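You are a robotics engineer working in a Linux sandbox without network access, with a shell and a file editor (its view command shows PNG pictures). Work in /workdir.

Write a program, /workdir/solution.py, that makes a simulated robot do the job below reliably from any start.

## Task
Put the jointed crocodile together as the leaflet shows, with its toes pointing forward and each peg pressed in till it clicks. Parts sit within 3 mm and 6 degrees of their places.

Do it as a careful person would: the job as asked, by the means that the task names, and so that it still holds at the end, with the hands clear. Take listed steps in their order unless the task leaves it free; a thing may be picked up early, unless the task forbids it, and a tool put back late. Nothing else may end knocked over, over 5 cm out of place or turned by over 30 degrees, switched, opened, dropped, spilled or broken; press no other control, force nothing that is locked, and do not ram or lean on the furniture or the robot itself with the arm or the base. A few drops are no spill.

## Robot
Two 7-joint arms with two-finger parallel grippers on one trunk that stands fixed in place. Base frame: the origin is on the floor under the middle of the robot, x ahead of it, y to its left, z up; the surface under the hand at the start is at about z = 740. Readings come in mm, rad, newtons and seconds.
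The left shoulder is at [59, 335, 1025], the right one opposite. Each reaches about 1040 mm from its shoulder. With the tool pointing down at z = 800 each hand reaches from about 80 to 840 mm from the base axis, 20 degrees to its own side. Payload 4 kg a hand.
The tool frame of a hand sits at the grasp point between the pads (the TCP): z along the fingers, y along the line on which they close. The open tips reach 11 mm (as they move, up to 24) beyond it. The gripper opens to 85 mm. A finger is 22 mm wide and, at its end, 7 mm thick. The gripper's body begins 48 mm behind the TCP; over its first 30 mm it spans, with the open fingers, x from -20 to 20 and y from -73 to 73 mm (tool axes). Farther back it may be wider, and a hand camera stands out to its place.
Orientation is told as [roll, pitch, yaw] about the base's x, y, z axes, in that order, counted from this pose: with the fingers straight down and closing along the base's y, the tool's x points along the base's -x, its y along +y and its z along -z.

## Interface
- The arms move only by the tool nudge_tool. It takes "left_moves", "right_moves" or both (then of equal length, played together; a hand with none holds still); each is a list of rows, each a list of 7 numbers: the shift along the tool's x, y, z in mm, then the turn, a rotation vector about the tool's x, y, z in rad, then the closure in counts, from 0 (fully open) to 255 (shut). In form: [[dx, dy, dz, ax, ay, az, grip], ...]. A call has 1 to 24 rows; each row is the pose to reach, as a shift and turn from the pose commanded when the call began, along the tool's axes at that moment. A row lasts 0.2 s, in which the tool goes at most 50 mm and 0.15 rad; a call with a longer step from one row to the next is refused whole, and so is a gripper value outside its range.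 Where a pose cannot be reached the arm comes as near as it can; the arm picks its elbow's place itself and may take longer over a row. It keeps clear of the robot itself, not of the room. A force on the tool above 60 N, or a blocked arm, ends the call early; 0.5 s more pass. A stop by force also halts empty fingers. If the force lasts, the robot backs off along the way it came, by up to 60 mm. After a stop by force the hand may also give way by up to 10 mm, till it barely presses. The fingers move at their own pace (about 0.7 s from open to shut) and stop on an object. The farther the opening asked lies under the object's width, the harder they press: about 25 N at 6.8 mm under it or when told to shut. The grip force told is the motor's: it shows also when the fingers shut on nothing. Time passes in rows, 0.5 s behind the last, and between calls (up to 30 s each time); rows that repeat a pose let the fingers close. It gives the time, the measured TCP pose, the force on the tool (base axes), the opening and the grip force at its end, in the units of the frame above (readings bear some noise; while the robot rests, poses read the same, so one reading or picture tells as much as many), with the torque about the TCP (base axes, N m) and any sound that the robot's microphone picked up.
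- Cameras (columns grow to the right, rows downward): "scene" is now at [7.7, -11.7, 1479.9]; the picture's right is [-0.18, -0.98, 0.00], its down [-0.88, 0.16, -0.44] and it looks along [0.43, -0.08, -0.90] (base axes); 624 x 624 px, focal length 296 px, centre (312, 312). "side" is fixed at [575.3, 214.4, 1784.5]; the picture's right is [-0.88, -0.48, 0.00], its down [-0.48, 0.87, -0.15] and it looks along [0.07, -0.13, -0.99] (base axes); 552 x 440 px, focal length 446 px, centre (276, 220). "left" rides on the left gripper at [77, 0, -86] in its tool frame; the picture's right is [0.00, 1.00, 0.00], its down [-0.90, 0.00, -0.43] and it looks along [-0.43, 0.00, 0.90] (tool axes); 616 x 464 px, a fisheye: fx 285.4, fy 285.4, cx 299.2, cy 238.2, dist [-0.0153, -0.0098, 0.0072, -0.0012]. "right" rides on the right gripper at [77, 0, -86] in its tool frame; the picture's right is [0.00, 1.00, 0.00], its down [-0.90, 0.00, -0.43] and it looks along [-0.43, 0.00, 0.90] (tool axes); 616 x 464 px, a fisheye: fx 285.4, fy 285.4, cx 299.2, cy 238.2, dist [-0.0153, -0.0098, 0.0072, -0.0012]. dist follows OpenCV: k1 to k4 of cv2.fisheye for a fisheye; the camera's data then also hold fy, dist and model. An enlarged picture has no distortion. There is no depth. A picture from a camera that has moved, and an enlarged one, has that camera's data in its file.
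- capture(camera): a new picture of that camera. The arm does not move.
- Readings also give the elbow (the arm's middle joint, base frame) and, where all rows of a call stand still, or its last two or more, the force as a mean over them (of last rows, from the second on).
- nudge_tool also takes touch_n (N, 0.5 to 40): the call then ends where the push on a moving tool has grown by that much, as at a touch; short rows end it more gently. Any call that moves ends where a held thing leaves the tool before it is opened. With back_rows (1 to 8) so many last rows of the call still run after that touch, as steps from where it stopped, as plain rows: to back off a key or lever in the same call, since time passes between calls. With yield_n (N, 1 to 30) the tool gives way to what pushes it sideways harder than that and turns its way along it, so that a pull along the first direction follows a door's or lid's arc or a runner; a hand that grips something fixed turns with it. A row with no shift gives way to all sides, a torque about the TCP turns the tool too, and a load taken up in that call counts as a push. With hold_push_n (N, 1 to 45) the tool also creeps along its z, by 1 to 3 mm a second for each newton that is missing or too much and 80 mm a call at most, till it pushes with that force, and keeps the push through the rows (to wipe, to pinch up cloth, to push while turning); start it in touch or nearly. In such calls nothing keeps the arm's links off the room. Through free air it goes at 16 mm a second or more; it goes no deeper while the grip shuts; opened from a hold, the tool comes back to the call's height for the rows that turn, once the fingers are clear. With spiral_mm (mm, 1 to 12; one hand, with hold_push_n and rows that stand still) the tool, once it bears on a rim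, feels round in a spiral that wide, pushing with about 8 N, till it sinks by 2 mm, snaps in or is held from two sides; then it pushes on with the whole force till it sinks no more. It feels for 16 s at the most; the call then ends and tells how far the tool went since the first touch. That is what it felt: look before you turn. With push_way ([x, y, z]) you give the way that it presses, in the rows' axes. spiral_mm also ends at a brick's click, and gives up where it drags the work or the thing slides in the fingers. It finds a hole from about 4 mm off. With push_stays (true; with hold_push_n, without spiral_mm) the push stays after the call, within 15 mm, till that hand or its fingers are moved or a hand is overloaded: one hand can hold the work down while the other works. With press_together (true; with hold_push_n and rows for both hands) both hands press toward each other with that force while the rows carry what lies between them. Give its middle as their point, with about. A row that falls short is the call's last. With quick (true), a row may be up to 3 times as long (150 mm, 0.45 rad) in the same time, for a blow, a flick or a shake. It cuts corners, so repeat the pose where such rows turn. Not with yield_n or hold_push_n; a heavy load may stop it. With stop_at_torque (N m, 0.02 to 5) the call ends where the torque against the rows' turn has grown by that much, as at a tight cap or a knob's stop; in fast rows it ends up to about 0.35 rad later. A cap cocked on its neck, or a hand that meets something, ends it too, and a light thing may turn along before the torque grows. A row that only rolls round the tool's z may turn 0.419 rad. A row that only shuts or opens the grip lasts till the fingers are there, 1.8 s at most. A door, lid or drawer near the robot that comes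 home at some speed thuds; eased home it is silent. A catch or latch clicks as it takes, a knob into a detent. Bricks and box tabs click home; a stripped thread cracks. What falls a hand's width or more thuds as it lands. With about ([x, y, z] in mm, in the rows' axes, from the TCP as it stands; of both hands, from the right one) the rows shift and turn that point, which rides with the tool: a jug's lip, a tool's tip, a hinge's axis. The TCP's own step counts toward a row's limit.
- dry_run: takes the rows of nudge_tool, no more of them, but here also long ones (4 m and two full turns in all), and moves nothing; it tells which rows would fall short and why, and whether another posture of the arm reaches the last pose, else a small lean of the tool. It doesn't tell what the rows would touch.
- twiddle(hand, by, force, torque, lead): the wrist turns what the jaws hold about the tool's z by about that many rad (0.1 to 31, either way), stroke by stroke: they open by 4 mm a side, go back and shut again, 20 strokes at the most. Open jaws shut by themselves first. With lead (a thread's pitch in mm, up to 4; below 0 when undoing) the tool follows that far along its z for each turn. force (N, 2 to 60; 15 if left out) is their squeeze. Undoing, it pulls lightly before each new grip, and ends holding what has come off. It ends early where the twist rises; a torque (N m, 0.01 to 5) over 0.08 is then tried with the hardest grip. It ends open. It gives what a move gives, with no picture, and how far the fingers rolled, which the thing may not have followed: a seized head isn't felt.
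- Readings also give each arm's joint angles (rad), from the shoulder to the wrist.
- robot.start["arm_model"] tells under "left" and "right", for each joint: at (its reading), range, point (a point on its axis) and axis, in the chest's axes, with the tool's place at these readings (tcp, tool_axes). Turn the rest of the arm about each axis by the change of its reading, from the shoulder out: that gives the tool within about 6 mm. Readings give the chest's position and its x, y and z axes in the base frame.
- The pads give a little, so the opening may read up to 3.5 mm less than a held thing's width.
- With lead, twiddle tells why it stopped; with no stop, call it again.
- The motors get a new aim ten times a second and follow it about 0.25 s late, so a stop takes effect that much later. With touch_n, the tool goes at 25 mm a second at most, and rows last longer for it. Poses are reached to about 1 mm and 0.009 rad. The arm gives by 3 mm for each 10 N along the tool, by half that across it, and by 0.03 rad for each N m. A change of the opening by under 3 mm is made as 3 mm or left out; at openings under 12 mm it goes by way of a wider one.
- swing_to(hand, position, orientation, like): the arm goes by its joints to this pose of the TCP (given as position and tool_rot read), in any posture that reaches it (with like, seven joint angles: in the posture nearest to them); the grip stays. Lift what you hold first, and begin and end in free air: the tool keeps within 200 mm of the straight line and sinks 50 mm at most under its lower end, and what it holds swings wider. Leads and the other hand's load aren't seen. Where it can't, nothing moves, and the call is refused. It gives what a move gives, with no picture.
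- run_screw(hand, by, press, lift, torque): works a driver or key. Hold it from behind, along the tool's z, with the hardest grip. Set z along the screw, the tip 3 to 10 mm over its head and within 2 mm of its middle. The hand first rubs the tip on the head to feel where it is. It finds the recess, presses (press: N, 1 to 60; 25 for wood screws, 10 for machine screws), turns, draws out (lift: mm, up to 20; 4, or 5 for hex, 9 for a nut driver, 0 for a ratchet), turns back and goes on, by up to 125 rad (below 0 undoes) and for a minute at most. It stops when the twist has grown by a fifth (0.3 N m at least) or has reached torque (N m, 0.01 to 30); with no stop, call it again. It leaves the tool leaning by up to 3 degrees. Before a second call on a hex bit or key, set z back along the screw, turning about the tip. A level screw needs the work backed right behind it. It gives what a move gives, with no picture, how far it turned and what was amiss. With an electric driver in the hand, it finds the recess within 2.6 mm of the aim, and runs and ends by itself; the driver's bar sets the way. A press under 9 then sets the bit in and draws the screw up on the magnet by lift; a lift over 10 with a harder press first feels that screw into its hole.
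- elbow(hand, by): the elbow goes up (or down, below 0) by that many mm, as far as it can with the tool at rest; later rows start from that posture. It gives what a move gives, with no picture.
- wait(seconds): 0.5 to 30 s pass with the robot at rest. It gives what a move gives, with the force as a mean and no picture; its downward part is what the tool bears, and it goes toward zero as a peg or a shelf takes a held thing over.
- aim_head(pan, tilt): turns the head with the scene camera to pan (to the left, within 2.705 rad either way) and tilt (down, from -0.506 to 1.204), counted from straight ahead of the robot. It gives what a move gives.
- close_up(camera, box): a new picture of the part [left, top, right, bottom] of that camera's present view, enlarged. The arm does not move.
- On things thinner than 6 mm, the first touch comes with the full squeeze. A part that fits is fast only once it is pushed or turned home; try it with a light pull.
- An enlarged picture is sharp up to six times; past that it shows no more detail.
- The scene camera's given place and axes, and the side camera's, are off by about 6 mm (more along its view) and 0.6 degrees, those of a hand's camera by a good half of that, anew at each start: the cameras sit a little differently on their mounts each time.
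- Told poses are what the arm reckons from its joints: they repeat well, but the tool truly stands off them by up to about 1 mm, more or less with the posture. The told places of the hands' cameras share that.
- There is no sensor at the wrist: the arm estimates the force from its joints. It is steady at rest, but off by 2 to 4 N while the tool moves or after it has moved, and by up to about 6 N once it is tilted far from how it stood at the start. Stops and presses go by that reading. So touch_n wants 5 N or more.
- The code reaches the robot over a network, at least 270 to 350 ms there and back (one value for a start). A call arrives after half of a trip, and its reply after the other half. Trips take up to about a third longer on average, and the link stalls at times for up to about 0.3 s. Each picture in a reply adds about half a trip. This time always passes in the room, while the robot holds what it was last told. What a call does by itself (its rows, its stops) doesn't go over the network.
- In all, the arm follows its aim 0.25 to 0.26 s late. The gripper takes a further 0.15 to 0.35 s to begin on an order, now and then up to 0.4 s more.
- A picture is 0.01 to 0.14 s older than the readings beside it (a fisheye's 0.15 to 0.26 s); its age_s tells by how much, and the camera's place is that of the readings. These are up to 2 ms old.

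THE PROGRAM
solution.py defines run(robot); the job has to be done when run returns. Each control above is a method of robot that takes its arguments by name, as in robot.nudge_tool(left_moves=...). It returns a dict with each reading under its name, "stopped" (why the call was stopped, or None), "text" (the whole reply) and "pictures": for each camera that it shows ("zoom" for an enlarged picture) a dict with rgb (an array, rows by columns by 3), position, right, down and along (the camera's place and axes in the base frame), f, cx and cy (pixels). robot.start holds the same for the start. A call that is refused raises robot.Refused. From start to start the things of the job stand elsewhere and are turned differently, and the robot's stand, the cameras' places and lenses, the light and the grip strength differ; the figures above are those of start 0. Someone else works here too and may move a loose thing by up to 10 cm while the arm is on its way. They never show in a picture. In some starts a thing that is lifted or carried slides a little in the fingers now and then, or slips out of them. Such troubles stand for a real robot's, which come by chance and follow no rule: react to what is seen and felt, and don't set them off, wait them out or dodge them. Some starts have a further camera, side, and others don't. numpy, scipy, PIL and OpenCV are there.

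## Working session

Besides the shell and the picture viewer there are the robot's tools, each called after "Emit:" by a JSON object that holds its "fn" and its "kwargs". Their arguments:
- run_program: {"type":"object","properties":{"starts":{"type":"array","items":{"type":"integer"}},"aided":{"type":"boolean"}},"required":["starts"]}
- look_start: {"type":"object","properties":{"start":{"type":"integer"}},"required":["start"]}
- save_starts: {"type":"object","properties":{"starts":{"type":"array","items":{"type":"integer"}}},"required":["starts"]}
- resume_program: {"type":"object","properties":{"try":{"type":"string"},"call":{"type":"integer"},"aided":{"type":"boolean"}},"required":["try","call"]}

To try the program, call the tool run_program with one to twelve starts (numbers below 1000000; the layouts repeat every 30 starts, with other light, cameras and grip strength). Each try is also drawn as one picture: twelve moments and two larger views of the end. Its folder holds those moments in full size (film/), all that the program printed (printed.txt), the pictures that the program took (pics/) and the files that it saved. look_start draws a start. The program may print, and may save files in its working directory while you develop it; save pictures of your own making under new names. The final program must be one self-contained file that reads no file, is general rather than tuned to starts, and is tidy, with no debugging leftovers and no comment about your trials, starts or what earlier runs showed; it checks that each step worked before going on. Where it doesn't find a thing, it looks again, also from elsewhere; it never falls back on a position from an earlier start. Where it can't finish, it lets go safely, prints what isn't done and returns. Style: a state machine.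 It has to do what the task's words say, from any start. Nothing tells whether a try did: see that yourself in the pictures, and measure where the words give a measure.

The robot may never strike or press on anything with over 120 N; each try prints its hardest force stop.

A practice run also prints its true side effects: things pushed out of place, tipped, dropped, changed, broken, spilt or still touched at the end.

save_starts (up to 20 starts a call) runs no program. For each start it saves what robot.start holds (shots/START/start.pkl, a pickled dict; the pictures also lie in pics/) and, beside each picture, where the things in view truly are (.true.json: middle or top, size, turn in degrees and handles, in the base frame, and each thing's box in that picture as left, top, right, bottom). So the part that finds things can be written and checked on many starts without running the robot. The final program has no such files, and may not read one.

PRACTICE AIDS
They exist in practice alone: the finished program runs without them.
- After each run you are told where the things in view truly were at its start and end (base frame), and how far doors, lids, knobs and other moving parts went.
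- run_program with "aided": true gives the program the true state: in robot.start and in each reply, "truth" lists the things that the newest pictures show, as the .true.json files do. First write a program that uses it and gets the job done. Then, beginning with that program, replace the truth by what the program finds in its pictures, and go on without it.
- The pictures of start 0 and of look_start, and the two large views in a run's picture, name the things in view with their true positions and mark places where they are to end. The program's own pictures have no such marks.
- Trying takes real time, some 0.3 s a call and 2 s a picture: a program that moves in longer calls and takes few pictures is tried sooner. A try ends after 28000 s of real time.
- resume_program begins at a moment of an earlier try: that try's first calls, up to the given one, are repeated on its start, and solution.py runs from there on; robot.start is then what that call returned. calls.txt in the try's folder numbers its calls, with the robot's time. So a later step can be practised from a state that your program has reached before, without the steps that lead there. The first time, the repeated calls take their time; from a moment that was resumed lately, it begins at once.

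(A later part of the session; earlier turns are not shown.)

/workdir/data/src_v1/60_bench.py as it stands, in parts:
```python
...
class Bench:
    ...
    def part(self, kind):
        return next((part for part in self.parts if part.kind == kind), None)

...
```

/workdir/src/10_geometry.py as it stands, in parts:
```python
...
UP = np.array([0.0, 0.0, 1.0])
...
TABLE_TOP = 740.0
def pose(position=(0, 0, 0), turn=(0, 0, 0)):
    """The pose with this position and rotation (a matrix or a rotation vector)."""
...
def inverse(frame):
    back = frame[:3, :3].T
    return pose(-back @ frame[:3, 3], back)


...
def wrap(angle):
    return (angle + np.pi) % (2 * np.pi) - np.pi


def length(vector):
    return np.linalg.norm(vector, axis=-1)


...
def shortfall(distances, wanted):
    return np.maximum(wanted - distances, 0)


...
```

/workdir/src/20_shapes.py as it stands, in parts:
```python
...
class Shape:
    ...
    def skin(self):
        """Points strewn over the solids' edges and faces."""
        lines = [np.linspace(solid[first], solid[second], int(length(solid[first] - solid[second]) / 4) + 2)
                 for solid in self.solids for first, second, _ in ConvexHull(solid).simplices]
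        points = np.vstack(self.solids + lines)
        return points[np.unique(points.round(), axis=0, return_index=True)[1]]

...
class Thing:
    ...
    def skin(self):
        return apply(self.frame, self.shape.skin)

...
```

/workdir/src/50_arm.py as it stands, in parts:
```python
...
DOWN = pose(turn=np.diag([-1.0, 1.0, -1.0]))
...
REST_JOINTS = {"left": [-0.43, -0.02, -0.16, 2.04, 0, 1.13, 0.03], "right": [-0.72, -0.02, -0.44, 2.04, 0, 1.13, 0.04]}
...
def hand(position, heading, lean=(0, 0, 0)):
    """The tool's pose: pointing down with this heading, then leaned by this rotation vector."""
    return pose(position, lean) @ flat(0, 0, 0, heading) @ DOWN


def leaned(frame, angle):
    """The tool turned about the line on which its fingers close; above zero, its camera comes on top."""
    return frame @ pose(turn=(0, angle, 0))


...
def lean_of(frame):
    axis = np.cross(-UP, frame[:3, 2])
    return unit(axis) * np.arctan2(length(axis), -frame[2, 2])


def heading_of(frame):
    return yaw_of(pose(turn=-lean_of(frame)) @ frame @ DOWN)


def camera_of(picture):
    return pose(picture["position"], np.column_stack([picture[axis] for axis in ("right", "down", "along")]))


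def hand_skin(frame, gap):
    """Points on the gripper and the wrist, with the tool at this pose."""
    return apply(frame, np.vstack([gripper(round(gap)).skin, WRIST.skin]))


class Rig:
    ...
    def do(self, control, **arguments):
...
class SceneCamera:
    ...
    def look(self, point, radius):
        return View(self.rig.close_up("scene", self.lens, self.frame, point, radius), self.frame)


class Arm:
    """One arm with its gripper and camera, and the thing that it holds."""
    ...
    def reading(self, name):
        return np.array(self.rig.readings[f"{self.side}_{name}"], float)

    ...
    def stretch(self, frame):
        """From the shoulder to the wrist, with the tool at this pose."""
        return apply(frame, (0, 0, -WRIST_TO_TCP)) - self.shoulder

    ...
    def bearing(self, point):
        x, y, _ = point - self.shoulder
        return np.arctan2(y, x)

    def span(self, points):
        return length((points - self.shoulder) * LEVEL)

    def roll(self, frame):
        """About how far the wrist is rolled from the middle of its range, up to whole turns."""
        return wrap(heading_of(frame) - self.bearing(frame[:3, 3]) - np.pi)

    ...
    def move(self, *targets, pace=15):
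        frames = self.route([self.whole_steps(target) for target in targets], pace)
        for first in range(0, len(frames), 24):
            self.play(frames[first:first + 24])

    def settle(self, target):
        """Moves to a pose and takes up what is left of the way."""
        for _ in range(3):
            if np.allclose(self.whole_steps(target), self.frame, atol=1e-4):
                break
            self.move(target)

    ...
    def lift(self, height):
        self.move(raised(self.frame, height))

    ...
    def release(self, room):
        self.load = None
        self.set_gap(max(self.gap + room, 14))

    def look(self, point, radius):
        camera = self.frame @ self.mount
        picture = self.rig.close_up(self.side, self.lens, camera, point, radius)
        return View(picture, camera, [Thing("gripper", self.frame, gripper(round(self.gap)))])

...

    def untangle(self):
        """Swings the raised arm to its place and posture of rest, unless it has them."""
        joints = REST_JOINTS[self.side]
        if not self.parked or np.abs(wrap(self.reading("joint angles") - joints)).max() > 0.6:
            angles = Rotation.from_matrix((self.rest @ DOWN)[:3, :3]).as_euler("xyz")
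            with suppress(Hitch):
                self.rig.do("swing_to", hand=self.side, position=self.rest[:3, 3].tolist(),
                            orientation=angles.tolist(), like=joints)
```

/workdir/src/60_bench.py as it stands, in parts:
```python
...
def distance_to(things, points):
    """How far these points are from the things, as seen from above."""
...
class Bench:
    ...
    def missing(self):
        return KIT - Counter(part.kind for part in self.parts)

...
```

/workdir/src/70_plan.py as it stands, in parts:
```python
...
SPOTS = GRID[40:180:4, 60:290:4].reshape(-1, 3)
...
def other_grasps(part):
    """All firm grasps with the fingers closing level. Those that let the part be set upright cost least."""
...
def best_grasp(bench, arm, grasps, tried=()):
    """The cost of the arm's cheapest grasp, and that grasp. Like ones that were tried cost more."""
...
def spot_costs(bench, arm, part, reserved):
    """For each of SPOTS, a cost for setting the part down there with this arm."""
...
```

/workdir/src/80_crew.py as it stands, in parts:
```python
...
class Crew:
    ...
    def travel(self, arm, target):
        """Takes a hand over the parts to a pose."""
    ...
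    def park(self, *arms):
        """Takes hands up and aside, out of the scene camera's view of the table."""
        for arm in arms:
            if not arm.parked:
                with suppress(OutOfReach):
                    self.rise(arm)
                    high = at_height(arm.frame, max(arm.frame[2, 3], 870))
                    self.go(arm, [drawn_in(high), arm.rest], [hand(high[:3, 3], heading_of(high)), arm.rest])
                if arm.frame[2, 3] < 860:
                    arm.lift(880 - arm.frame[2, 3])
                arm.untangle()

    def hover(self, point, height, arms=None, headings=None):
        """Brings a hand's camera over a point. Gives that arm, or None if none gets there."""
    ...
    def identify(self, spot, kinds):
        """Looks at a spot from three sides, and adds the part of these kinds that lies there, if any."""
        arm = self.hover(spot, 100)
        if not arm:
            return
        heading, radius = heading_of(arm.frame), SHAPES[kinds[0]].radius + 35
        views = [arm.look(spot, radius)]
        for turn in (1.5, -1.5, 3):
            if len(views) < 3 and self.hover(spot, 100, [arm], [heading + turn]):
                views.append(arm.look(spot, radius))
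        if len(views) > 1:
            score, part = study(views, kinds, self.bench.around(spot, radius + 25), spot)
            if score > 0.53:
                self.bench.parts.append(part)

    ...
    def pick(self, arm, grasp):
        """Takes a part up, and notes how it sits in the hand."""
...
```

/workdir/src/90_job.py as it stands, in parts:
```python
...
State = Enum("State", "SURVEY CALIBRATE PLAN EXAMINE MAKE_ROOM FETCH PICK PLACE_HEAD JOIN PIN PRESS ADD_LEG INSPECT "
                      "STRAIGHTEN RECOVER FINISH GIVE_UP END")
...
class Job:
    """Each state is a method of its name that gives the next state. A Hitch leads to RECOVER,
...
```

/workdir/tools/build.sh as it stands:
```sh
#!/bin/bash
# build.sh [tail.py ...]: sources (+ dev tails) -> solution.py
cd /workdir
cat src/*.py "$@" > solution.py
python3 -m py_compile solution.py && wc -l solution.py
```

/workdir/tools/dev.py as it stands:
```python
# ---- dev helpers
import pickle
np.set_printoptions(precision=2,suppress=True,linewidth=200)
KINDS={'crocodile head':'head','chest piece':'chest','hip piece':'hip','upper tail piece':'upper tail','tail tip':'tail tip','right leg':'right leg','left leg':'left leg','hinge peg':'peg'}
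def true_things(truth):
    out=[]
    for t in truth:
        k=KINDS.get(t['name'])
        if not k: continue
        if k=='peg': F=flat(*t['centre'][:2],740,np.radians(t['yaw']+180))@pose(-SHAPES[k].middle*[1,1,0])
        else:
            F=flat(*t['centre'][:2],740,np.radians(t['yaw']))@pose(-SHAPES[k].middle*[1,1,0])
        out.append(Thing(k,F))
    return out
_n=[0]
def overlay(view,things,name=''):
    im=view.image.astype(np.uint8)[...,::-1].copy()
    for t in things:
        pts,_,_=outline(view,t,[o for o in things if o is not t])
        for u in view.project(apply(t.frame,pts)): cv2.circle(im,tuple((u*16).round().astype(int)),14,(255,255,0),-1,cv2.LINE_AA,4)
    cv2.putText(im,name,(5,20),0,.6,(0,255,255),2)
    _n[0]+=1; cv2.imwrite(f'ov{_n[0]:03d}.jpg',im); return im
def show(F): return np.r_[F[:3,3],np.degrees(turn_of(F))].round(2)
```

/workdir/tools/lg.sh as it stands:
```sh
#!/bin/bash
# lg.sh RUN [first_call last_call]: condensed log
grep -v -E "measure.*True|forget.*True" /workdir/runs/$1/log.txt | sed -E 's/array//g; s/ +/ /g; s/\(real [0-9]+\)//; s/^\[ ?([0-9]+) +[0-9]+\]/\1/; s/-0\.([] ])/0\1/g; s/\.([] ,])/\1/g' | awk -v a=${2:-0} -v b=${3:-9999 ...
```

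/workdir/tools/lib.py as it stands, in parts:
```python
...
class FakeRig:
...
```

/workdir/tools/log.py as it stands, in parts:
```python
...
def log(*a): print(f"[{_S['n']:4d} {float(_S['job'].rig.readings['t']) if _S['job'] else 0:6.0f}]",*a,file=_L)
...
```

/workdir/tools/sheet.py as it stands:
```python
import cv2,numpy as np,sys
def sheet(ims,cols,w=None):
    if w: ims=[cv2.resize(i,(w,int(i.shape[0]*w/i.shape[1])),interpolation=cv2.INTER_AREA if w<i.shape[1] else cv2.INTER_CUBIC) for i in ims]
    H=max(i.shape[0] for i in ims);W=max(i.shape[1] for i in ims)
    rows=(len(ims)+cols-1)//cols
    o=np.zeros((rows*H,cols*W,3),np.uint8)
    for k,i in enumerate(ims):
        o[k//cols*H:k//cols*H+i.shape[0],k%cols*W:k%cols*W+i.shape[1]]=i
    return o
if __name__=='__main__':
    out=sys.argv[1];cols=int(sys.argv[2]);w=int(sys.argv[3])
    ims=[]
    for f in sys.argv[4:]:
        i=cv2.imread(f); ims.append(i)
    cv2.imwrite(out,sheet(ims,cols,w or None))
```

```bash
cd /workdir; cat > tools/flip.py <<'E'
# ---- practice fixture: tips parts over before the job begins (not part of the final program)
_todo=['head','chest','hip','upper tail','tail tip','left leg']
_plan=Job.plan
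def _flipping(self):
    b,c=self.bench,self.crew
    while _todo and not b.missing():
        kind=_todo.pop(0); part=next(p for p in b.parts if p.kind==kind)
        G=[g for g in other_grasps(part) if abs(np.arcsin(g.tool[2,0])-np.radians(-35))<.02 or abs(np.arcsin(g.tool[2,0])-np.radians(-18))<.02]
        for g in G: g.effort+=12*np.arcsin(g.tool[2,0])+8
        cost,arm,g=min(((*best_grasp(b,a,G)[:1],a,best_grasp(b,a,G)[1]) for a in c.arms),key=score_of)
        if cost>25: log('FLIP skipped',kind); continue
        log('FLIP',kind)
        c.pick(arm,g)
        costs=spot_costs(b,arm,part,[])+shortfall(arm.span(SPOTS),560)/5+shortfall(distance_to(b.parts+b.low,SPOTS),90)/4
        spot=SPOTS[costs.argmin()]
        base=hand(spot+UP*110,arm.bearing(spot)+np.pi)
        tool=min((leaned(base,1.6),leaned(base@pose(turn=(0,0,np.pi)),1.6)),key=lambda t:length(arm.stretch(t)))
        c.travel(arm,hand(tool[:3,3],heading_of(tool))); arm.move(tool)
        arm.lift(TABLE_TOP+8-min(hand_skin(tool,85)[:,2].min(),arm.load.skin[:,2].min()))
        b.last_lost=part.middle; arm.release(25); arm.lift(80); c.park(arm)
        return State.SURVEY
    return _plan(self)
Job.plan=_flipping
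E
tools/build.sh tools/dev.py tools/log.py tools/flip.py
```

```text
2229 solution.py
```

Emit:
{"fn": "run_program", "kwargs": {"starts": [15,26,24,12], "aided": true}}

```text
start 15: the program ran to its end; ended at 2618 s after 1195 calls; force stops 0; side effects: none; picture: runs/029_start15/film.png
truly, at the start (base frame, mm): crocodile head middle [714.0, -120.0, 752.0], turned -42.0 degrees; chest piece middle [502.0, -47.0, 752.0], turned 135.0 degrees; hip piece middle [532.0, -175.0, 752.0], turned 38.0 degrees; upper tail piece middle [859.0, -114.0, 752.0], turned -152.0 degrees; tail tip middle [327.0, -197.0, 752.0], turned -46.0 degrees; right leg middle [726.0, -21.0, 750.0], turned -176.0 degrees; left leg middle [619.0, -223.0, 750.0], turned -21.0 degrees; right leg middle [754.0, 102.0, 750.0], turned 37.0 degrees; left leg middle [718.0, -279.0, 750.0], turned -14.0 degrees; hinge peg middle [393.0, -171.0, 746.0], turned -6.0 degrees; hinge peg middle [443.0, -152.0, 746.0], turned 85.0 degrees; hinge peg middle [551.0, -265.0, 746.0], turned 4.0 degrees; hinge peg middle [607.0, -367.0, 746.0], turned -109.0 degrees
truly, at the end (base frame, mm): crocodile head middle [600.0, 34.0, 752.0], turned -128.0 degrees; chest piece middle [557.0, -21.0, 752.0], turned -128.0 degrees; hip piece middle [522.0, -65.0, 752.0], turned -127.0 degrees; upper tail piece middle [489.0, -107.0, 752.0], turned -129.0 degrees; tail tip middle [449.0, -159.0, 752.0], turned -127.0 degrees; right leg middle [592.0, -50.0, 750.0], turned -131.0 degrees; left leg middle [489.0, -35.0, 750.0], turned -126.0 degrees; right leg middle [561.0, -89.0, 750.0], turned -127.0 degrees; left leg middle [522.0, 7.0, 750.0], turned -128.0 degrees; hinge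 peg middle [574.0, 0.0, 760.0], turned -130.0 degrees; hinge peg middle [539.0, -43.0, 760.0], turned -135.0 degrees; hinge peg middle [474.0, -126.0, 760.0], turned -119.0 degrees; hinge peg middle [505.0, -87.0, 760.0], turned -128.0 degrees
EXAMINE: the left arm fell short
FETCH: the left leg has slipped out of the fingers
The crocodile is put together.

start 26: the program ran to its end; ended at 2594 s after 1250 calls; force stops 0; side effects: none; picture: runs/029_start26/film.png
truly, at the start (base frame, mm): crocodile head middle [530.0, 202.0, 752.0], turned 73.0 degrees; chest piece middle [448.0, 45.0, 752.0], turned -154.0 degrees; hip piece middle [685.0, 248.0, 752.0], turned 113.0 degrees; upper tail piece middle [627.0, 128.0, 752.0], turned -113.0 degrees; tail tip middle [321.0, 43.0, 752.0], turned 32.0 degrees; right leg middle [575.0, 333.0, 750.0], turned 100.0 degrees; left leg middle [656.0, -76.0, 750.0], turned 108.0 degrees; right leg middle [734.0, 50.0, 750.0], turned -19.0 degrees; left leg middle [834.0, 112.0, 750.0], turned -106.0 degrees; hinge peg middle [494.0, -119.0, 746.0], turned -116.0 degrees; hinge peg middle [552.0, 15.0, 746.0], turned -171.0 degrees; hinge peg middle [644.0, 40.0, 746.0], turned 38.0 degrees; hinge peg middle [589.0, -173.0, 746.0], turned -94.0 degrees; jointed crocodile leaflet middle [894.0, -189.0, 873.0], turned -122.0 degrees
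truly, at the end (base frame, mm): crocodile head middle [563.0, -106.0, 752.0], turned 98.0 degrees; chest piece middle [553.0, -36.0, 752.0], turned 98.0 degrees; hip piece middle [546.0, 19.0, 752.0], turned 97.0 degrees; upper tail piece middle [538.0, 71.0, 752.0], turned 98.0 degrees; tail tip middle [529.0, 136.0, 752.0], turned 98.0 degrees; right leg middle [508.0, -44.0, 750.0], turned 99.0 degrees; left leg middle [591.0, 20.0, 750.0], turned 98.0 degrees; right leg middle [502.0, 8.0, 750.0], turned 98.0 degrees; left leg middle [598.0, -30.0, 750.0], turned 100.0 degrees; hinge peg middle [535.0, 96.0, 760.0], turned -90.0 degrees; hinge peg middle [549.0, -9.0, 760.0], turned 106.0 degrees; hinge peg middle [557.0, -64.0, 760.0], turned 104.0 degrees; hinge peg middle [542.0, 46.0, 760.0], turned -91.0 degrees
EXAMINE: the left arm fell short
EXAMINE: the left arm fell short
EXAMINE: the left arm fell short
EXAMINE: the left arm fell short
EXAMINE: the left arm fell short
EXAMINE: the left arm fell short
EXAMINE: the left arm fell short
FETCH: the chest has moved
PICK: the hip isn't where it was
The crocodile is put together.

start 24: the program ran to its end; ended at 2532 s after 1190 calls; force stops 0; side effects: none; picture: runs/029_start24/film.png
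truly, at the start (base frame, mm): crocodile head middle [716.0, 202.0, 752.0], turned -27.0 degrees; chest piece middle [553.0, 203.0, 752.0], turned -152.0 degrees; hip piece middle [613.0, 60.0, 752.0], turned -87.0 degrees; upper tail piece middle [791.0, 401.0, 752.0], turned -29.0 degrees; tail tip middle [419.0, 111.0, 752.0], turned 59.0 degrees; right leg middle [766.0, -26.0, 750.0], turned 111.0 degrees; left leg middle [662.0, -61.0, 750.0], turned 179.0 degrees; right leg middle [533.0, 14.0, 750.0], turned -125.0 degrees; left leg middle [785.0, 281.0, 750.0], turned -6.0 degrees; hinge peg middle [590.0, -90.0, 746.0], turned 127.0 degrees; hinge peg middle [576.0, -144.0, 746.0], turned -79.0 degrees; hinge peg middle [458.0, -125.0, 746.0], turned 0.0 degrees; hinge peg middle [467.0, -7.0, 746.0], turned 42.0 degrees
truly, at the end (base frame, mm): crocodile head middle [476.0, 152.0, 752.0], turned -67.0 degrees; chest piece middle [503.0, 87.0, 752.0], turned -68.0 degrees; hip piece middle [525.0, 35.0, 752.0], turned -67.0 degrees; upper tail piece middle [545.0, -14.0, 752.0], turned -67.0 degrees; tail tip middle [571.0, -74.0, 752.0], turned -67.0 degrees; right leg middle [564.0, 58.0, 750.0], turned -66.0 degrees; left leg middle [461.0, 70.0, 750.0], turned -69.0 degrees; right leg middle [545.0, 104.0, 750.0], turned -70.0 degrees; left leg middle [482.0, 21.0, 750.0], turned -65.0 degrees; hinge peg middle [492.0, 112.0, 760.0], turned -66.0 degrees; hinge peg middle [536.0, 10.0, 760.0], turned -90.0 degrees; hinge peg middle [555.0, -37.0, 760.0], turned 105.0 degrees; hinge peg middle [513.0, 61.0, 760.0], turned -67.0 degrees
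EXAMINE: the right arm fell short
The crocodile is put together.

start 12: the program ran to its end; ended at 2269 s after 1058 calls; force stops 0; side effects: none; picture: runs/029_start12/film.png
truly, at the start (base frame, mm): crocodile head middle [711.0, -97.0, 752.0], turned -19.0 degrees; chest piece middle [350.0, 31.0, 752.0], turned -156.0 degrees; hip piece middle [664.0, 86.0, 752.0], turned 75.0 degrees; upper tail piece middle [569.0, 174.0, 752.0], turned -76.0 degrees; tail tip middle [587.0, -67.0, 752.0], turned -118.0 degrees; right leg middle [664.0, 217.0, 750.0], turned -140.0 degrees; left leg middle [794.0, 99.0, 750.0], turned 155.0 degrees; right leg middle [541.0, 20.0, 750.0], turned -103.0 degrees; left leg middle [637.0, -203.0, 750.0], turned -10.0 degrees; hinge peg middle [480.0, 88.0, 746.0], turned -17.0 degrees; hinge peg middle [462.0, -53.0, 746.0], turned 142.0 degrees; hinge peg middle [573.0, -317.0, 746.0], turned -13.0 degrees; hinge peg middle [499.0, -31.0, 746.0], turned 106.0 degrees
truly, at the end (base frame, mm): crocodile head middle [631.0, -6.0, 752.0], turned 172.0 degrees; chest piece middle [561.0, 4.0, 752.0], turned 172.0 degrees; hip piece middle [506.0, 12.0, 752.0], turned 173.0 degrees; upper tail piece middle [454.0, 19.0, 752.0], turned 171.0 degrees; tail tip middle [388.0, 29.0, 752.0], turned 171.0 degrees; right leg middle [505.0, -34.0, 750.0], turned 172.0 degrees; left leg middle [568.0, 49.0, 750.0], turned 173.0 degrees; right leg middle [556.0, -41.0, 750.0], turned 171.0 degrees; left leg middle [515.0, 57.0, 750.0], turned 175.0 degrees; hinge peg middle [533.0, 8.0, 760.0], turned 178.0 degrees; hinge peg middle [588.0, 0.0, 760.0], turned 178.0 degrees; hinge peg middle [429.0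, 23.0, 760.0], turned 168.0 degrees; hinge peg middle [478.0, 15.0, 760.0], turned -91.0 degrees
EXAMINE: the left arm fell short
EXAMINE: the left arm fell short
EXAMINE: the left arm fell short
EXAMINE: the left arm fell short
EXAMINE: the left arm fell short
EXAMINE: the left arm fell short
FETCH: the upper tail isn't where it was
The crocodile is put together.
```

```bash
cd /workdir; for s in 26 12; do echo == $s; W=260 tools/lg.sh 029_start$s | grep -B4 -E "HITCH.*fell short" | grep -v -E "picture|SURVEY" | head -24; done; for s in 15 24; do echo == $s; W=260 tools/lg.sh 029_start$s | grep -B4 -E "HITCH.*fell short"; done; grep -h -E "FLIP|study" runs/029_start26/log.txt | sed -E 's/array//g; s/ +/ /g' | cut -c1-140 | head -24
```

```text
== 26
149 squeeze 72 -> 71.1
159 EXAMINE 
163 ! nudge_tool ['left hand out of reach, approached as far as the arm can: row 7 (row 7: joint 7 at its end (1 is at the shoulder); short']
163 HITCH the left arm fell short
--
163 RECOVER 
166 EXAMINE 
172 ! nudge_tool ['left hand out of reach, approached as far as the arm can: row 5 (row 5: joint 7 at its end (1 is at the shoulder); short']
172 HITCH the left arm fell short
--
172 RECOVER 
175 EXAMINE 
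181 ! nudge_tool ['left hand out of reach, approached as far as the arm can: row 5 (row 5: joint 7 at its end (1 is at the shoulder); short']
181 HITCH the left arm fell short
--
181 RECOVER 
184 EXAMINE 
188 ! nudge_tool ['left hand out of reach, approached as far as the arm can: row 8 (row 8: joint 7 at its end (1 is at the shoulder); short']
188 HITCH the left arm fell short
--
188 RECOVER 
191 EXAMINE 
195 ! nudge_tool ['left hand out of reach, approached as far as the arm can: row 8 (row 8: joint 7 at its end (1 is at the shoulder); short']
195 HITCH the left arm fell short
== 12
149 squeeze 78 -> 77.3
158 EXAMINE 
162 ! nudge_tool ['left hand out of reach, approached as far as the arm can: row 6 (row 6: joint 7 at its end (1 is at the shoulder); short']
162 HITCH the left arm fell short
--
162 RECOVER 
165 EXAMINE 
169 ! nudge_tool ['left hand out of reach, approached as far as the arm can: row 6 (row 6: joint 7 at its end (1 is at the shoulder); short']
169 HITCH the left arm fell short
--
169 RECOVER 
172 EXAMINE 
178 ! nudge_tool ['left hand out of reach, approached as far as the arm can: row 6 (row 6: joint 7 at its end (1 is at the shoulder); short']
178 HITCH the left arm fell short
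--
178 RECOVER 
181 EXAMINE 
187 ! nudge_tool ['left hand out of reach, approached as far as the arm can: row 6 (row 6: joint 7 at its end (1 is at the shoulder); short']
187 HITCH the left arm fell short
--
187 RECOVER 
190 EXAMINE 
196 ! nudge_tool ['left hand out of reach, approached as far as the arm can: row 6 (row 6: joint 7 at its end (1 is at the shoulder); short']
196 HITCH the left arm fell short
== 15
177 squeeze 34 -> 33.2
186 SURVEY 
187 EXAMINE 
192 ! nudge_tool ['left hand out of reach, approached as far as the arm can: row 5 (row 5: joint 7 at its end (1 is at the shoulder); short']
192 HITCH the left arm fell short
== 24
237 picture 14
237 SURVEY 
239 EXAMINE 
243 ! nudge_tool ['right hand out of reach, approached as far as the arm can: row 9 (row 9: joint 6, 7 at its end (1 is at the shoulder); s']
243 HITCH the right arm fell short
[ 69 128] FLIP head
[ 94 184] study ['head'] at [707. 364. 750.] views 3 -> 0.92 ('head', ([ 739.5 , 363.37, 768.93, -176.7 , -5.17, -9.8 ]), 'ODD') [(0.97, 172
[ 94 184] FLIP chest
[ 118 256] study ['chest'] at [437. -10. 750.] views 3 -> 0.81 ('chest', ([ 417.6 , -32.13, 764.34, -161.1 , -74.7 , 1.65]), 'ODD') [(0.72, 
[ 118 256] FLIP hip
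[ 141 320] study ['hip'] at [662. 249. 750.] views 3 -> 0.88 ('hip', ([687.91, 240.88, 764.83, 19.17, 178.62, 2.27]), 'ODD') [(0.91, 178), (
[ 141 320] FLIP upper tail
[ 220 478] study ['right leg'] at [571. 334. 750.] views 3 -> 0.85 ('right leg', ([600.32, 339.93, 740. , 0. , 0. , 100.25]), 'upright') [(0
[ 226 499] study ['head'] at [707. 364. 750.] views 3 -> 0.91 ('head', ([ 739.43, 363.09, 768.77, -176.27, -5.23, -9.65]), 'ODD') [(0.96, 17
[ 236 529] study ['upper tail'] at [ 462. -152. 750.] views 3 -> 0.40 ('upper tail', ([ 458.3 , -133.26, 765.06, 93.09, -33.82, -34.06]), 'O
[ 245 556] study ['upper tail'] at [591. 129. 750.] views 3 -> 0.92 ('upper tail', ([574.01, 110.5 , 763.76, 162.02, 77.1 , -0.51]), 'ODD') 
[ 245 556] FLIP tail tip
[ 270 620] study ['tail tip'] at [681. 150. 750.] views 3 -> 0.89 ('tail tip', ([711.8 , 135.71, 765.37, 33.72, 170.6 , -3.34]), 'ODD') [(0.
[ 270 620] FLIP left leg
[ 295 694] study ['left leg'] at [ 682. -166. 750.] views 3 -> 0.81 ('left leg', ([ 652.88, -162.25, 745.87, 72.66, -78.65, 94.66]), 'ODD') 
[ 342 802] study ['head'] at [746. 269. 750.] views 3 -> 0.90 ('head', ([ 727.47, 301.47, 768.27, -97.27, -145.07, -4.89]), 'ODD') [(0.46, 1
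[ 371 873] study ['head'] at [683. 323. 750.] views 3 -> 0.88 ('head', ([ 662.94, 294.25, 740. , -0. , -0. , -125.5 ]), 'upright') [(0.63, 1
[ 440 1026] study ['chest'] at [444. 2. 750.] views 3 -> 0.86 ('chest', ([ 465.05, 6.08, 768.89, -12.74, -120.48, 121.1 ]), 'ODD') [(0.82, 8
[ 475 1117] study ['chest'] at [450. 3. 750.] views 3 -> 0.90 ('chest', ([ 472.59, 21.67, 740. , -0. , -0. , -139.38]), 'upright') [(0.91, 0
[ 607 1370] study ['hip'] at [655. 291. 750.] views 3 -> 0.86 ('hip', ([660.89, 263.48, 740. , 0. , 0. , 100. ]), 'upright') [(0.94, 0), (0.
[ 622 1404] study ['hip'] at [713. 259. 750.] views 3 -> 0.85 ('hip', ([720.82, 232.43, 740. , 0. , 0. , 102.5 ]), 'upright') [(0.93, 0), (0
[ 757 1655] study ['upper tail'] at [593. 117. 750.] views 3 -> 0.92 ('upper tail', ([613.06, 106.11, 764.96, 39.71, 175.18, 0.45]), 'ODD') 
[ 787 1724] study ['upper tail'] at [573. 135. 750.] views 3 -> 0.92 ('upper tail', ([561.95, 107.22, 764.83, 54.88, 83.54, 73.74]), 'ODD') 
[ 813 1794] study ['upper tail'] at [562. 131. 750.] views 3 -> 0.89 ('upper tail', ([565.82, 107.24, 740. , 0. , 0. , 97.34]), 'upright') [
```

```bash
cd /workdir; cat > tools/t19.py <<'E'
exec(open('/workdir/tools/lib.py').read())
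R=FakeRig(0).readings
for s in ('left','right'): print(s,[j['range'] for j in R['arm_model'][s]['joints']] if 'joints' in R['arm_model'][s] else R['arm_model'][s])
E
python3 tools/t19.py | cut -c1-900; grep -h "out of reach" runs/02[4-9]*/log.txt | sed -E 's/.*approached as far as the arm can: row [0-9]+ \(row [0-9]+: //' | cut -c1-40 | sort | uniq -c; sed -n 159,173p runs/029_start26/calls.txt; ls runs/029_start26/pics | sed -n 1,6p; tools/lg.sh 029_start26 150 220 | grep -v -E "picture|SURVEY|RECOVER|EXAMINE|out of reach" | cut -c1-100
```

```text
left {'at': [-0.20316, 0.50737, -0.77911, 1.44269, 0.35832, 1.3364, 2.54521], 'range': [[-3.05433, 3.05433], [-2.19911, 2.19911], [-3.05433, 3.05433], [0.03491, 2.53073], [-3.05433, 3.05433], [-2.04204, 2.04204], [-3.05433, 3.05433]], 'point': [[60.0, 330.0, -128.4], [58.9, 335.3, 0.0], [157.7, 362.1, 183.9], [254.9, 377.5, 369.9], [419.9, 258.6, 324.0], [505.1, 200.6, 299.5], [505.2, 200.4, 132.0]], 'axis': [[0.0, 0.0, -1.0], [-0.2018, 0.9794, 0.0], [0.4758, 0.098, 0.8741], [0.4579, 0.8208, -0.3414], [0.8056, -0.5455, -0.2311], [0.5607, 0.828, -0.0002], [0.0009, -0.0008, -1.0]], 'slides': [False, False, False, False, False, False, False], 'tcp': [505.3, 200.3, -10.0], 'tool_axes': [[-1.0, -0.0012, -0.0009], [-0.0012, 1.0, -0.0008], [0.0009, -0.0008, -1.0]]}
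right {'at': [-0.477, 0.70546, -1.09013, 1.41145, 0.62483, 1.39242, 2.5241], 'range': [[-3.05433, 3.05433], [-2.19911, 2.19911], [-3.05433, 3.05433], [0.03491, 2.53073], [-3.05433, 3.05433], [-2.04204, 2.04204], [-3.05433, 3.05433]], 'point': [[60.0, -330.0, -128.4], [57.5, -334.8, 0.0], [175.8, -403.1, 160.2], [294.5, -461.1, 324.0], [459.2, -337.5, 291.1], [544.1, -276.9, 272.6], [544.4, -276.7, 105.1]], 'axis': [[0.0, 0.0, 1.0], [0.4591, 0.8884, 0.0], [-0.5761, 0.2977, -0.7613], [-0.3874, 0.7207, 0.575], [-0.8021, -0.5709, 0.1752], [-0.5801, 0.8146, -0.0012], [-0.0025, -0.0003, 1.0]], 'slides': [False, False, False, False, False, False, False], 'tcp': [544.8, -276.7, -36.9], 'tool_axes': [[-1.0, -0.0013, -0.0025], [-0.0013, 1.0, 0.0003], [0.0025, 0.0003, -1.0]]}
     13 joint 4 at its end (1 is at the shoulder
      1 joint 5 at its end (1 is at the shoulder
      1 joint 6, 7 at its end (1 is at the shoul
     14 joint 7 at its end (1 is at the shoulder
159 367.9 s close_up
160 368.5 s close_up
161 372.5 s nudge_tool
162 372.8 s close_up
163 376.3 s nudge_tool
164 377.4 s nudge_tool
165 380.4 s nudge_tool
166 381.1 s close_up
167 381.8 s close_up
168 384.9 s nudge_tool
169 385.2 s close_up
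170 386.7 s nudge_tool
171 387.0 s close_up
172 389.2 s nudge_tool
173 390.4 s nudge_tool
000_left.json
000_left.png
000_right.json
000_right.png
000_scene.json
000_scene.png
163 HITCH the left arm fell short
172 HITCH the left arm fell short
181 HITCH the left arm fell short
188 HITCH the left arm fell short
195 HITCH the left arm fell short
202 HITCH the left arm fell short
209 HITCH the left arm fell short
212 swing_to left
220 study ['right leg'] at [571 334 750] views 3 -> 0.85 ('right leg', ([600.32, 339.93, 740 , 0 , 0
```

```bash
cd /workdir; cat > tools/t19.py <<'E'
exec(open('/workdir/tools/lib.py').read())
run=sys.argv[1]; a,b=map(int,sys.argv[2:4])
calls=[l.split() for l in open(f'runs/{run}/calls.txt') if l[0].isdigit()]
shots=[int(c[0]) for c in calls if c[-1] in('close_up','capture')]
fs=sorted([f for f in glob.glob(f'runs/{run}/pics/*.json') if not os.path.basename(f).startswith('000') and 'true' not in f],key=lambda f:int(os.path.basename(f).split('_')[0]))
print(len(shots),len(fs))
A=[Arm(FakeRig(0),s) for s in('left','right')]
for c,f in zip(shots[-len(fs):] if len(fs)<len(shots) else shots,fs):
    if a<=c<=b:
        j=json.load(open(f))
        if j['position'][2]<1400:
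            T=camera_of(j)@inverse(A[0].mount); print(c,os.path.basename(f),T[:3,3].round(),'heading',round(heading_of(T),2),'roll',[round(x.roll(T),2) for x in A],'lean',lean_of(T).round(2))
E
python3 tools/t19.py 029_start26 155 222;  python3 tools/t19.py 029_start12 155 175; python3 tools/t19.py 029_start15 186 193; python3 tools/t19.py 029_start24 237 245
```

```text
359 359
162 199_zoom.json [590. 131. 838.] heading 2.77 roll [np.float64(-0.0), np.float64(-1.09)] lean [ 0.01  0.01 -0.  ]
169 207_zoom.json [698. 361. 909.] heading -3.1 roll [np.float64(0.01), np.float64(-0.78)] lean [ 0.    0.01 -0.  ]
171 209_zoom.json [705. 362. 840.] heading -3.1 roll [np.float64(0.0), np.float64(-0.78)] lean [ 0. -0.  0.]
178 218_zoom.json [698. 362. 907.] heading -3.1 roll [np.float64(0.0), np.float64(-0.78)] lean [ 0.01  0.01 -0.  ]
180 220_zoom.json [705. 362. 840.] heading -3.1 roll [np.float64(0.0), np.float64(-0.78)] lean [ 0. -0.  0.]
187 228_zoom.json [553. 320. 838.] heading 3.12 roll [np.float64(0.01), np.float64(-0.95)] lean [ 0.  0. -0.]
194 237_zoom.json [571. 336. 839.] heading -3.14 roll [np.float64(-0.0), np.float64(-0.92)] lean [ 0.  0. -0.]
201 245_zoom.json [561. 329. 838.] heading 3.14 roll [np.float64(0.01), np.float64(-0.93)] lean [-0.    0.01  0.  ]
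208 254_zoom.json [571. 334. 838.] heading 3.14 roll [np.float64(-0.0), np.float64(-0.92)] lean [-0.  0.  0.]
216 263_zoom.json [570. 335. 840.] heading -3.14 roll [np.float64(0.0), np.float64(-0.92)] lean [ 0.  0. -0.]
218 265_zoom.json [571. 334. 838.] heading -1.64 roll [np.float64(1.5), np.float64(0.58)] lean [ 0.  0. -0.]
220 267_zoom.json [571. 334. 840.] heading 1.64 roll [np.float64(-1.5), np.float64(-2.42)] lean [-0.   -0.01  0.  ]
222 270_zoom.json [706. 363. 839.] heading -3.1 roll [np.float64(0.0), np.float64(-0.78)] lean [-0.    0.01  0.  ]
317 317
161 197_zoom.json [621.  86. 841.] heading 2.73 roll [np.float64(0.0), np.float64(-1.06)] lean [ 0. -0.  0.]
168 205_zoom.json [657. 349. 839.] heading -3.11 roll [np.float64(0.01), np.float64(-0.82)] lean [ 0.    0.01 -0.  ]
175 214_zoom.json [666. 364. 908.] heading -3.09 roll [np.float64(0.0), np.float64(-0.81)] lean [ 0.01  0.01 -0.  ]
340 340
191 231_zoom.json [647. 117. 837.] heading 2.79 roll [np.float64(0.0), np.float64(-1.01)] lean [ 0.01  0.01 -0.  ]
361 361
237 281_zoom.json [363.  20. 801.] heading -3.1 roll [np.float64(0.85), np.float64(-0.82)] lean [ 0.04 -1.08  0.  ]
242 287_zoom.json [ 457. -127.  839.] heading -2.66 roll [np.float64(1.34), np.float64(-0.0)] lean [-0.01  0.    0.  ]
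```

```bash
cd /workdir; cat > tools/exp6.py <<'E'
def run(robot):
    r=robot.wait(seconds=0.5); print(r['left_joint angles'],r['left_position'],r['left_elbow'])
    rest=hand((320,400,1000),np.pi+0.24)
    def sw(F,like):
        ang=Rotation.from_matrix((F@DOWN)[:3,:3]).as_euler('xyz')
        try:
            r=robot.swing_to(hand='left',position=F[:3,3].tolist(),orientation=ang.tolist(),**({'like':like} if like else {}))
            print('ok',F[:3,3],r['left_joint angles'],r['left_position'],r['stopped']); return True
        except robot.Refused as e: print('refused',F[:3,3],str(e)[:400])
    sw(rest,REST_JOINTS['left'])
    for p in ((320,400,900),(450,400,1000),(450,400,880),(320,400,1100)):
        sw(hand(p,np.pi+.24),REST_JOINTS['left'])
E
tools/build.sh tools/exp6.py
```

```text
2105 solution.py
```

Emit:
{"fn": "resume_program", "kwargs": {"try": "029_start26", "call": 166, "aided": true}}

```text
start 26: the program ran to its end; ended at 401 s after 6 calls; force stops 0; side effects: none; picture: runs/030_start26/film.png
truly, at the start (base frame, mm): crocodile head middle [530.0, 202.0, 752.0], turned 73.0 degrees; chest piece middle [448.0, 45.0, 752.0], turned -154.0 degrees; hip piece middle [685.0, 248.0, 752.0], turned 113.0 degrees; upper tail piece middle [627.0, 128.0, 752.0], turned -113.0 degrees; tail tip middle [321.0, 43.0, 752.0], turned 32.0 degrees; right leg middle [575.0, 333.0, 750.0], turned 100.0 degrees; left leg middle [656.0, -76.0, 750.0], turned 108.0 degrees; right leg middle [734.0, 50.0, 750.0], turned -19.0 degrees; left leg middle [834.0, 112.0, 750.0], turned -106.0 degrees; hinge peg middle [494.0, -119.0, 746.0], turned -116.0 degrees; hinge peg middle [552.0, 15.0, 746.0], turned -171.0 degrees; hinge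 peg middle [644.0, 40.0, 746.0], turned 38.0 degrees; hinge peg middle [589.0, -173.0, 746.0], turned -94.0 degrees; jointed crocodile leaflet middle [894.0, -189.0, 873.0], turned -122.0 degrees
truly, at the end (base frame, mm): crocodile head middle [699.0, 361.0, 751.0], turned 3.0 degrees; chest piece middle [436.0, -10.0, 752.0], turned 49.0 degrees; hip piece middle [661.0, 247.0, 752.0], turned 168.0 degrees; upper tail piece middle [590.0, 130.0, 752.0], turned 51.0 degrees; tail tip middle [321.0, 43.0, 752.0], turned 32.0 degrees; right leg middle [575.0, 333.0, 750.0], turned 100.0 degrees; left leg middle [656.0, -76.0, 750.0], turned 108.0 degrees; right leg middle [734.0, 50.0, 750.0], turned -19.0 degrees; left leg middle [834.0, 112.0, 750.0], turned -106.0 degrees; hinge peg middle [494.0, -119.0, 746.0], turned -116.0 degrees; hinge peg middle [552.0, 15.0, 746.0], turned -171.0 degrees; hinge peg middle [644.0, 40.0, 746.0], turned 38.0 degrees; hinge peg middle [589.0, -173.0, 746.0], turned -94.0 degrees
[0.97, 0.775, 2.122, 2.077, 2.51, -1.538, -2.059] [319.0, 399.4, 1000.8] [241.0, 91.9, 1322.2]
refused [ 320.  400. 1000.] it found no way there; nothing moved
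ok [320. 400. 900.] [-0.386, 0.145, -0.138, 2.258, 0.037, 0.744, -0.014] [320.3, 399.6, 900.0] None
ok [ 450.  400. 1000.] [-0.14, 0.258, 0.058, 1.71, -0.019, 1.178, -0.042] [450.0, 400.4, 999.9] None
ok [450. 400. 880.] [-0.147, 0.421, 0.051, 1.925, -0.035, 0.799, -0.019] [449.6, 400.2, 879.5] None
ok [ 320.  400. 1100.] [-0.286, -0.103, -0.014, 1.782, -0.003, 1.464, 0.038] [319.2, 400.4, 1100.2] None
```

```bash
cd /workdir; python3 - <<'E'
p='src/50_arm.py'; s=open(p).read()
old=s[s.index('    def untangle(self):'):]
new='''    def untangle(self):
        """Swings the raised arm to its place and posture of rest, unless it has them."""
        joints = REST_JOINTS[self.side]
        if self.parked and np.abs(wrap(self.reading("joint angles") - joints)).max() < 0.6:
            return
        angles = Rotation.from_matrix((self.rest @ DOWN)[:3, :3]).as_euler("xyz")
        for shift in ((0, 0, 0), (0, 0, -50), (0, 0, -100), (80, 0, -60), (0, 0, 80)):
            with suppress(Hitch):
                self.rig.do("swing_to", hand=self.side, position=(self.rest[:3, 3] + shift).tolist(),
                            orientation=angles.tolist(), like=joints)
                return self.settle(self.rest)


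'''
s=s.replace(old,new); open(p,'w').write(s)
p='src/80_crew.py'; s=open(p).read()
old='''            if len(views) < 3 and self.hover(spot, 100, [arm], [heading + turn]):
                views.append(arm.look(spot, radius))
'''
new='''            with suppress(OutOfReach):
                if len(views) < 3 and self.hover(spot, 100, [arm], [heading + turn]):
                    views.append(arm.look(spot, radius))
'''
assert old in s; s=s.replace(old,new); open(p,'w').write(s)
E
tools/build.sh tools/dev.py tools/log.py
```

```text
2210 solution.py
```

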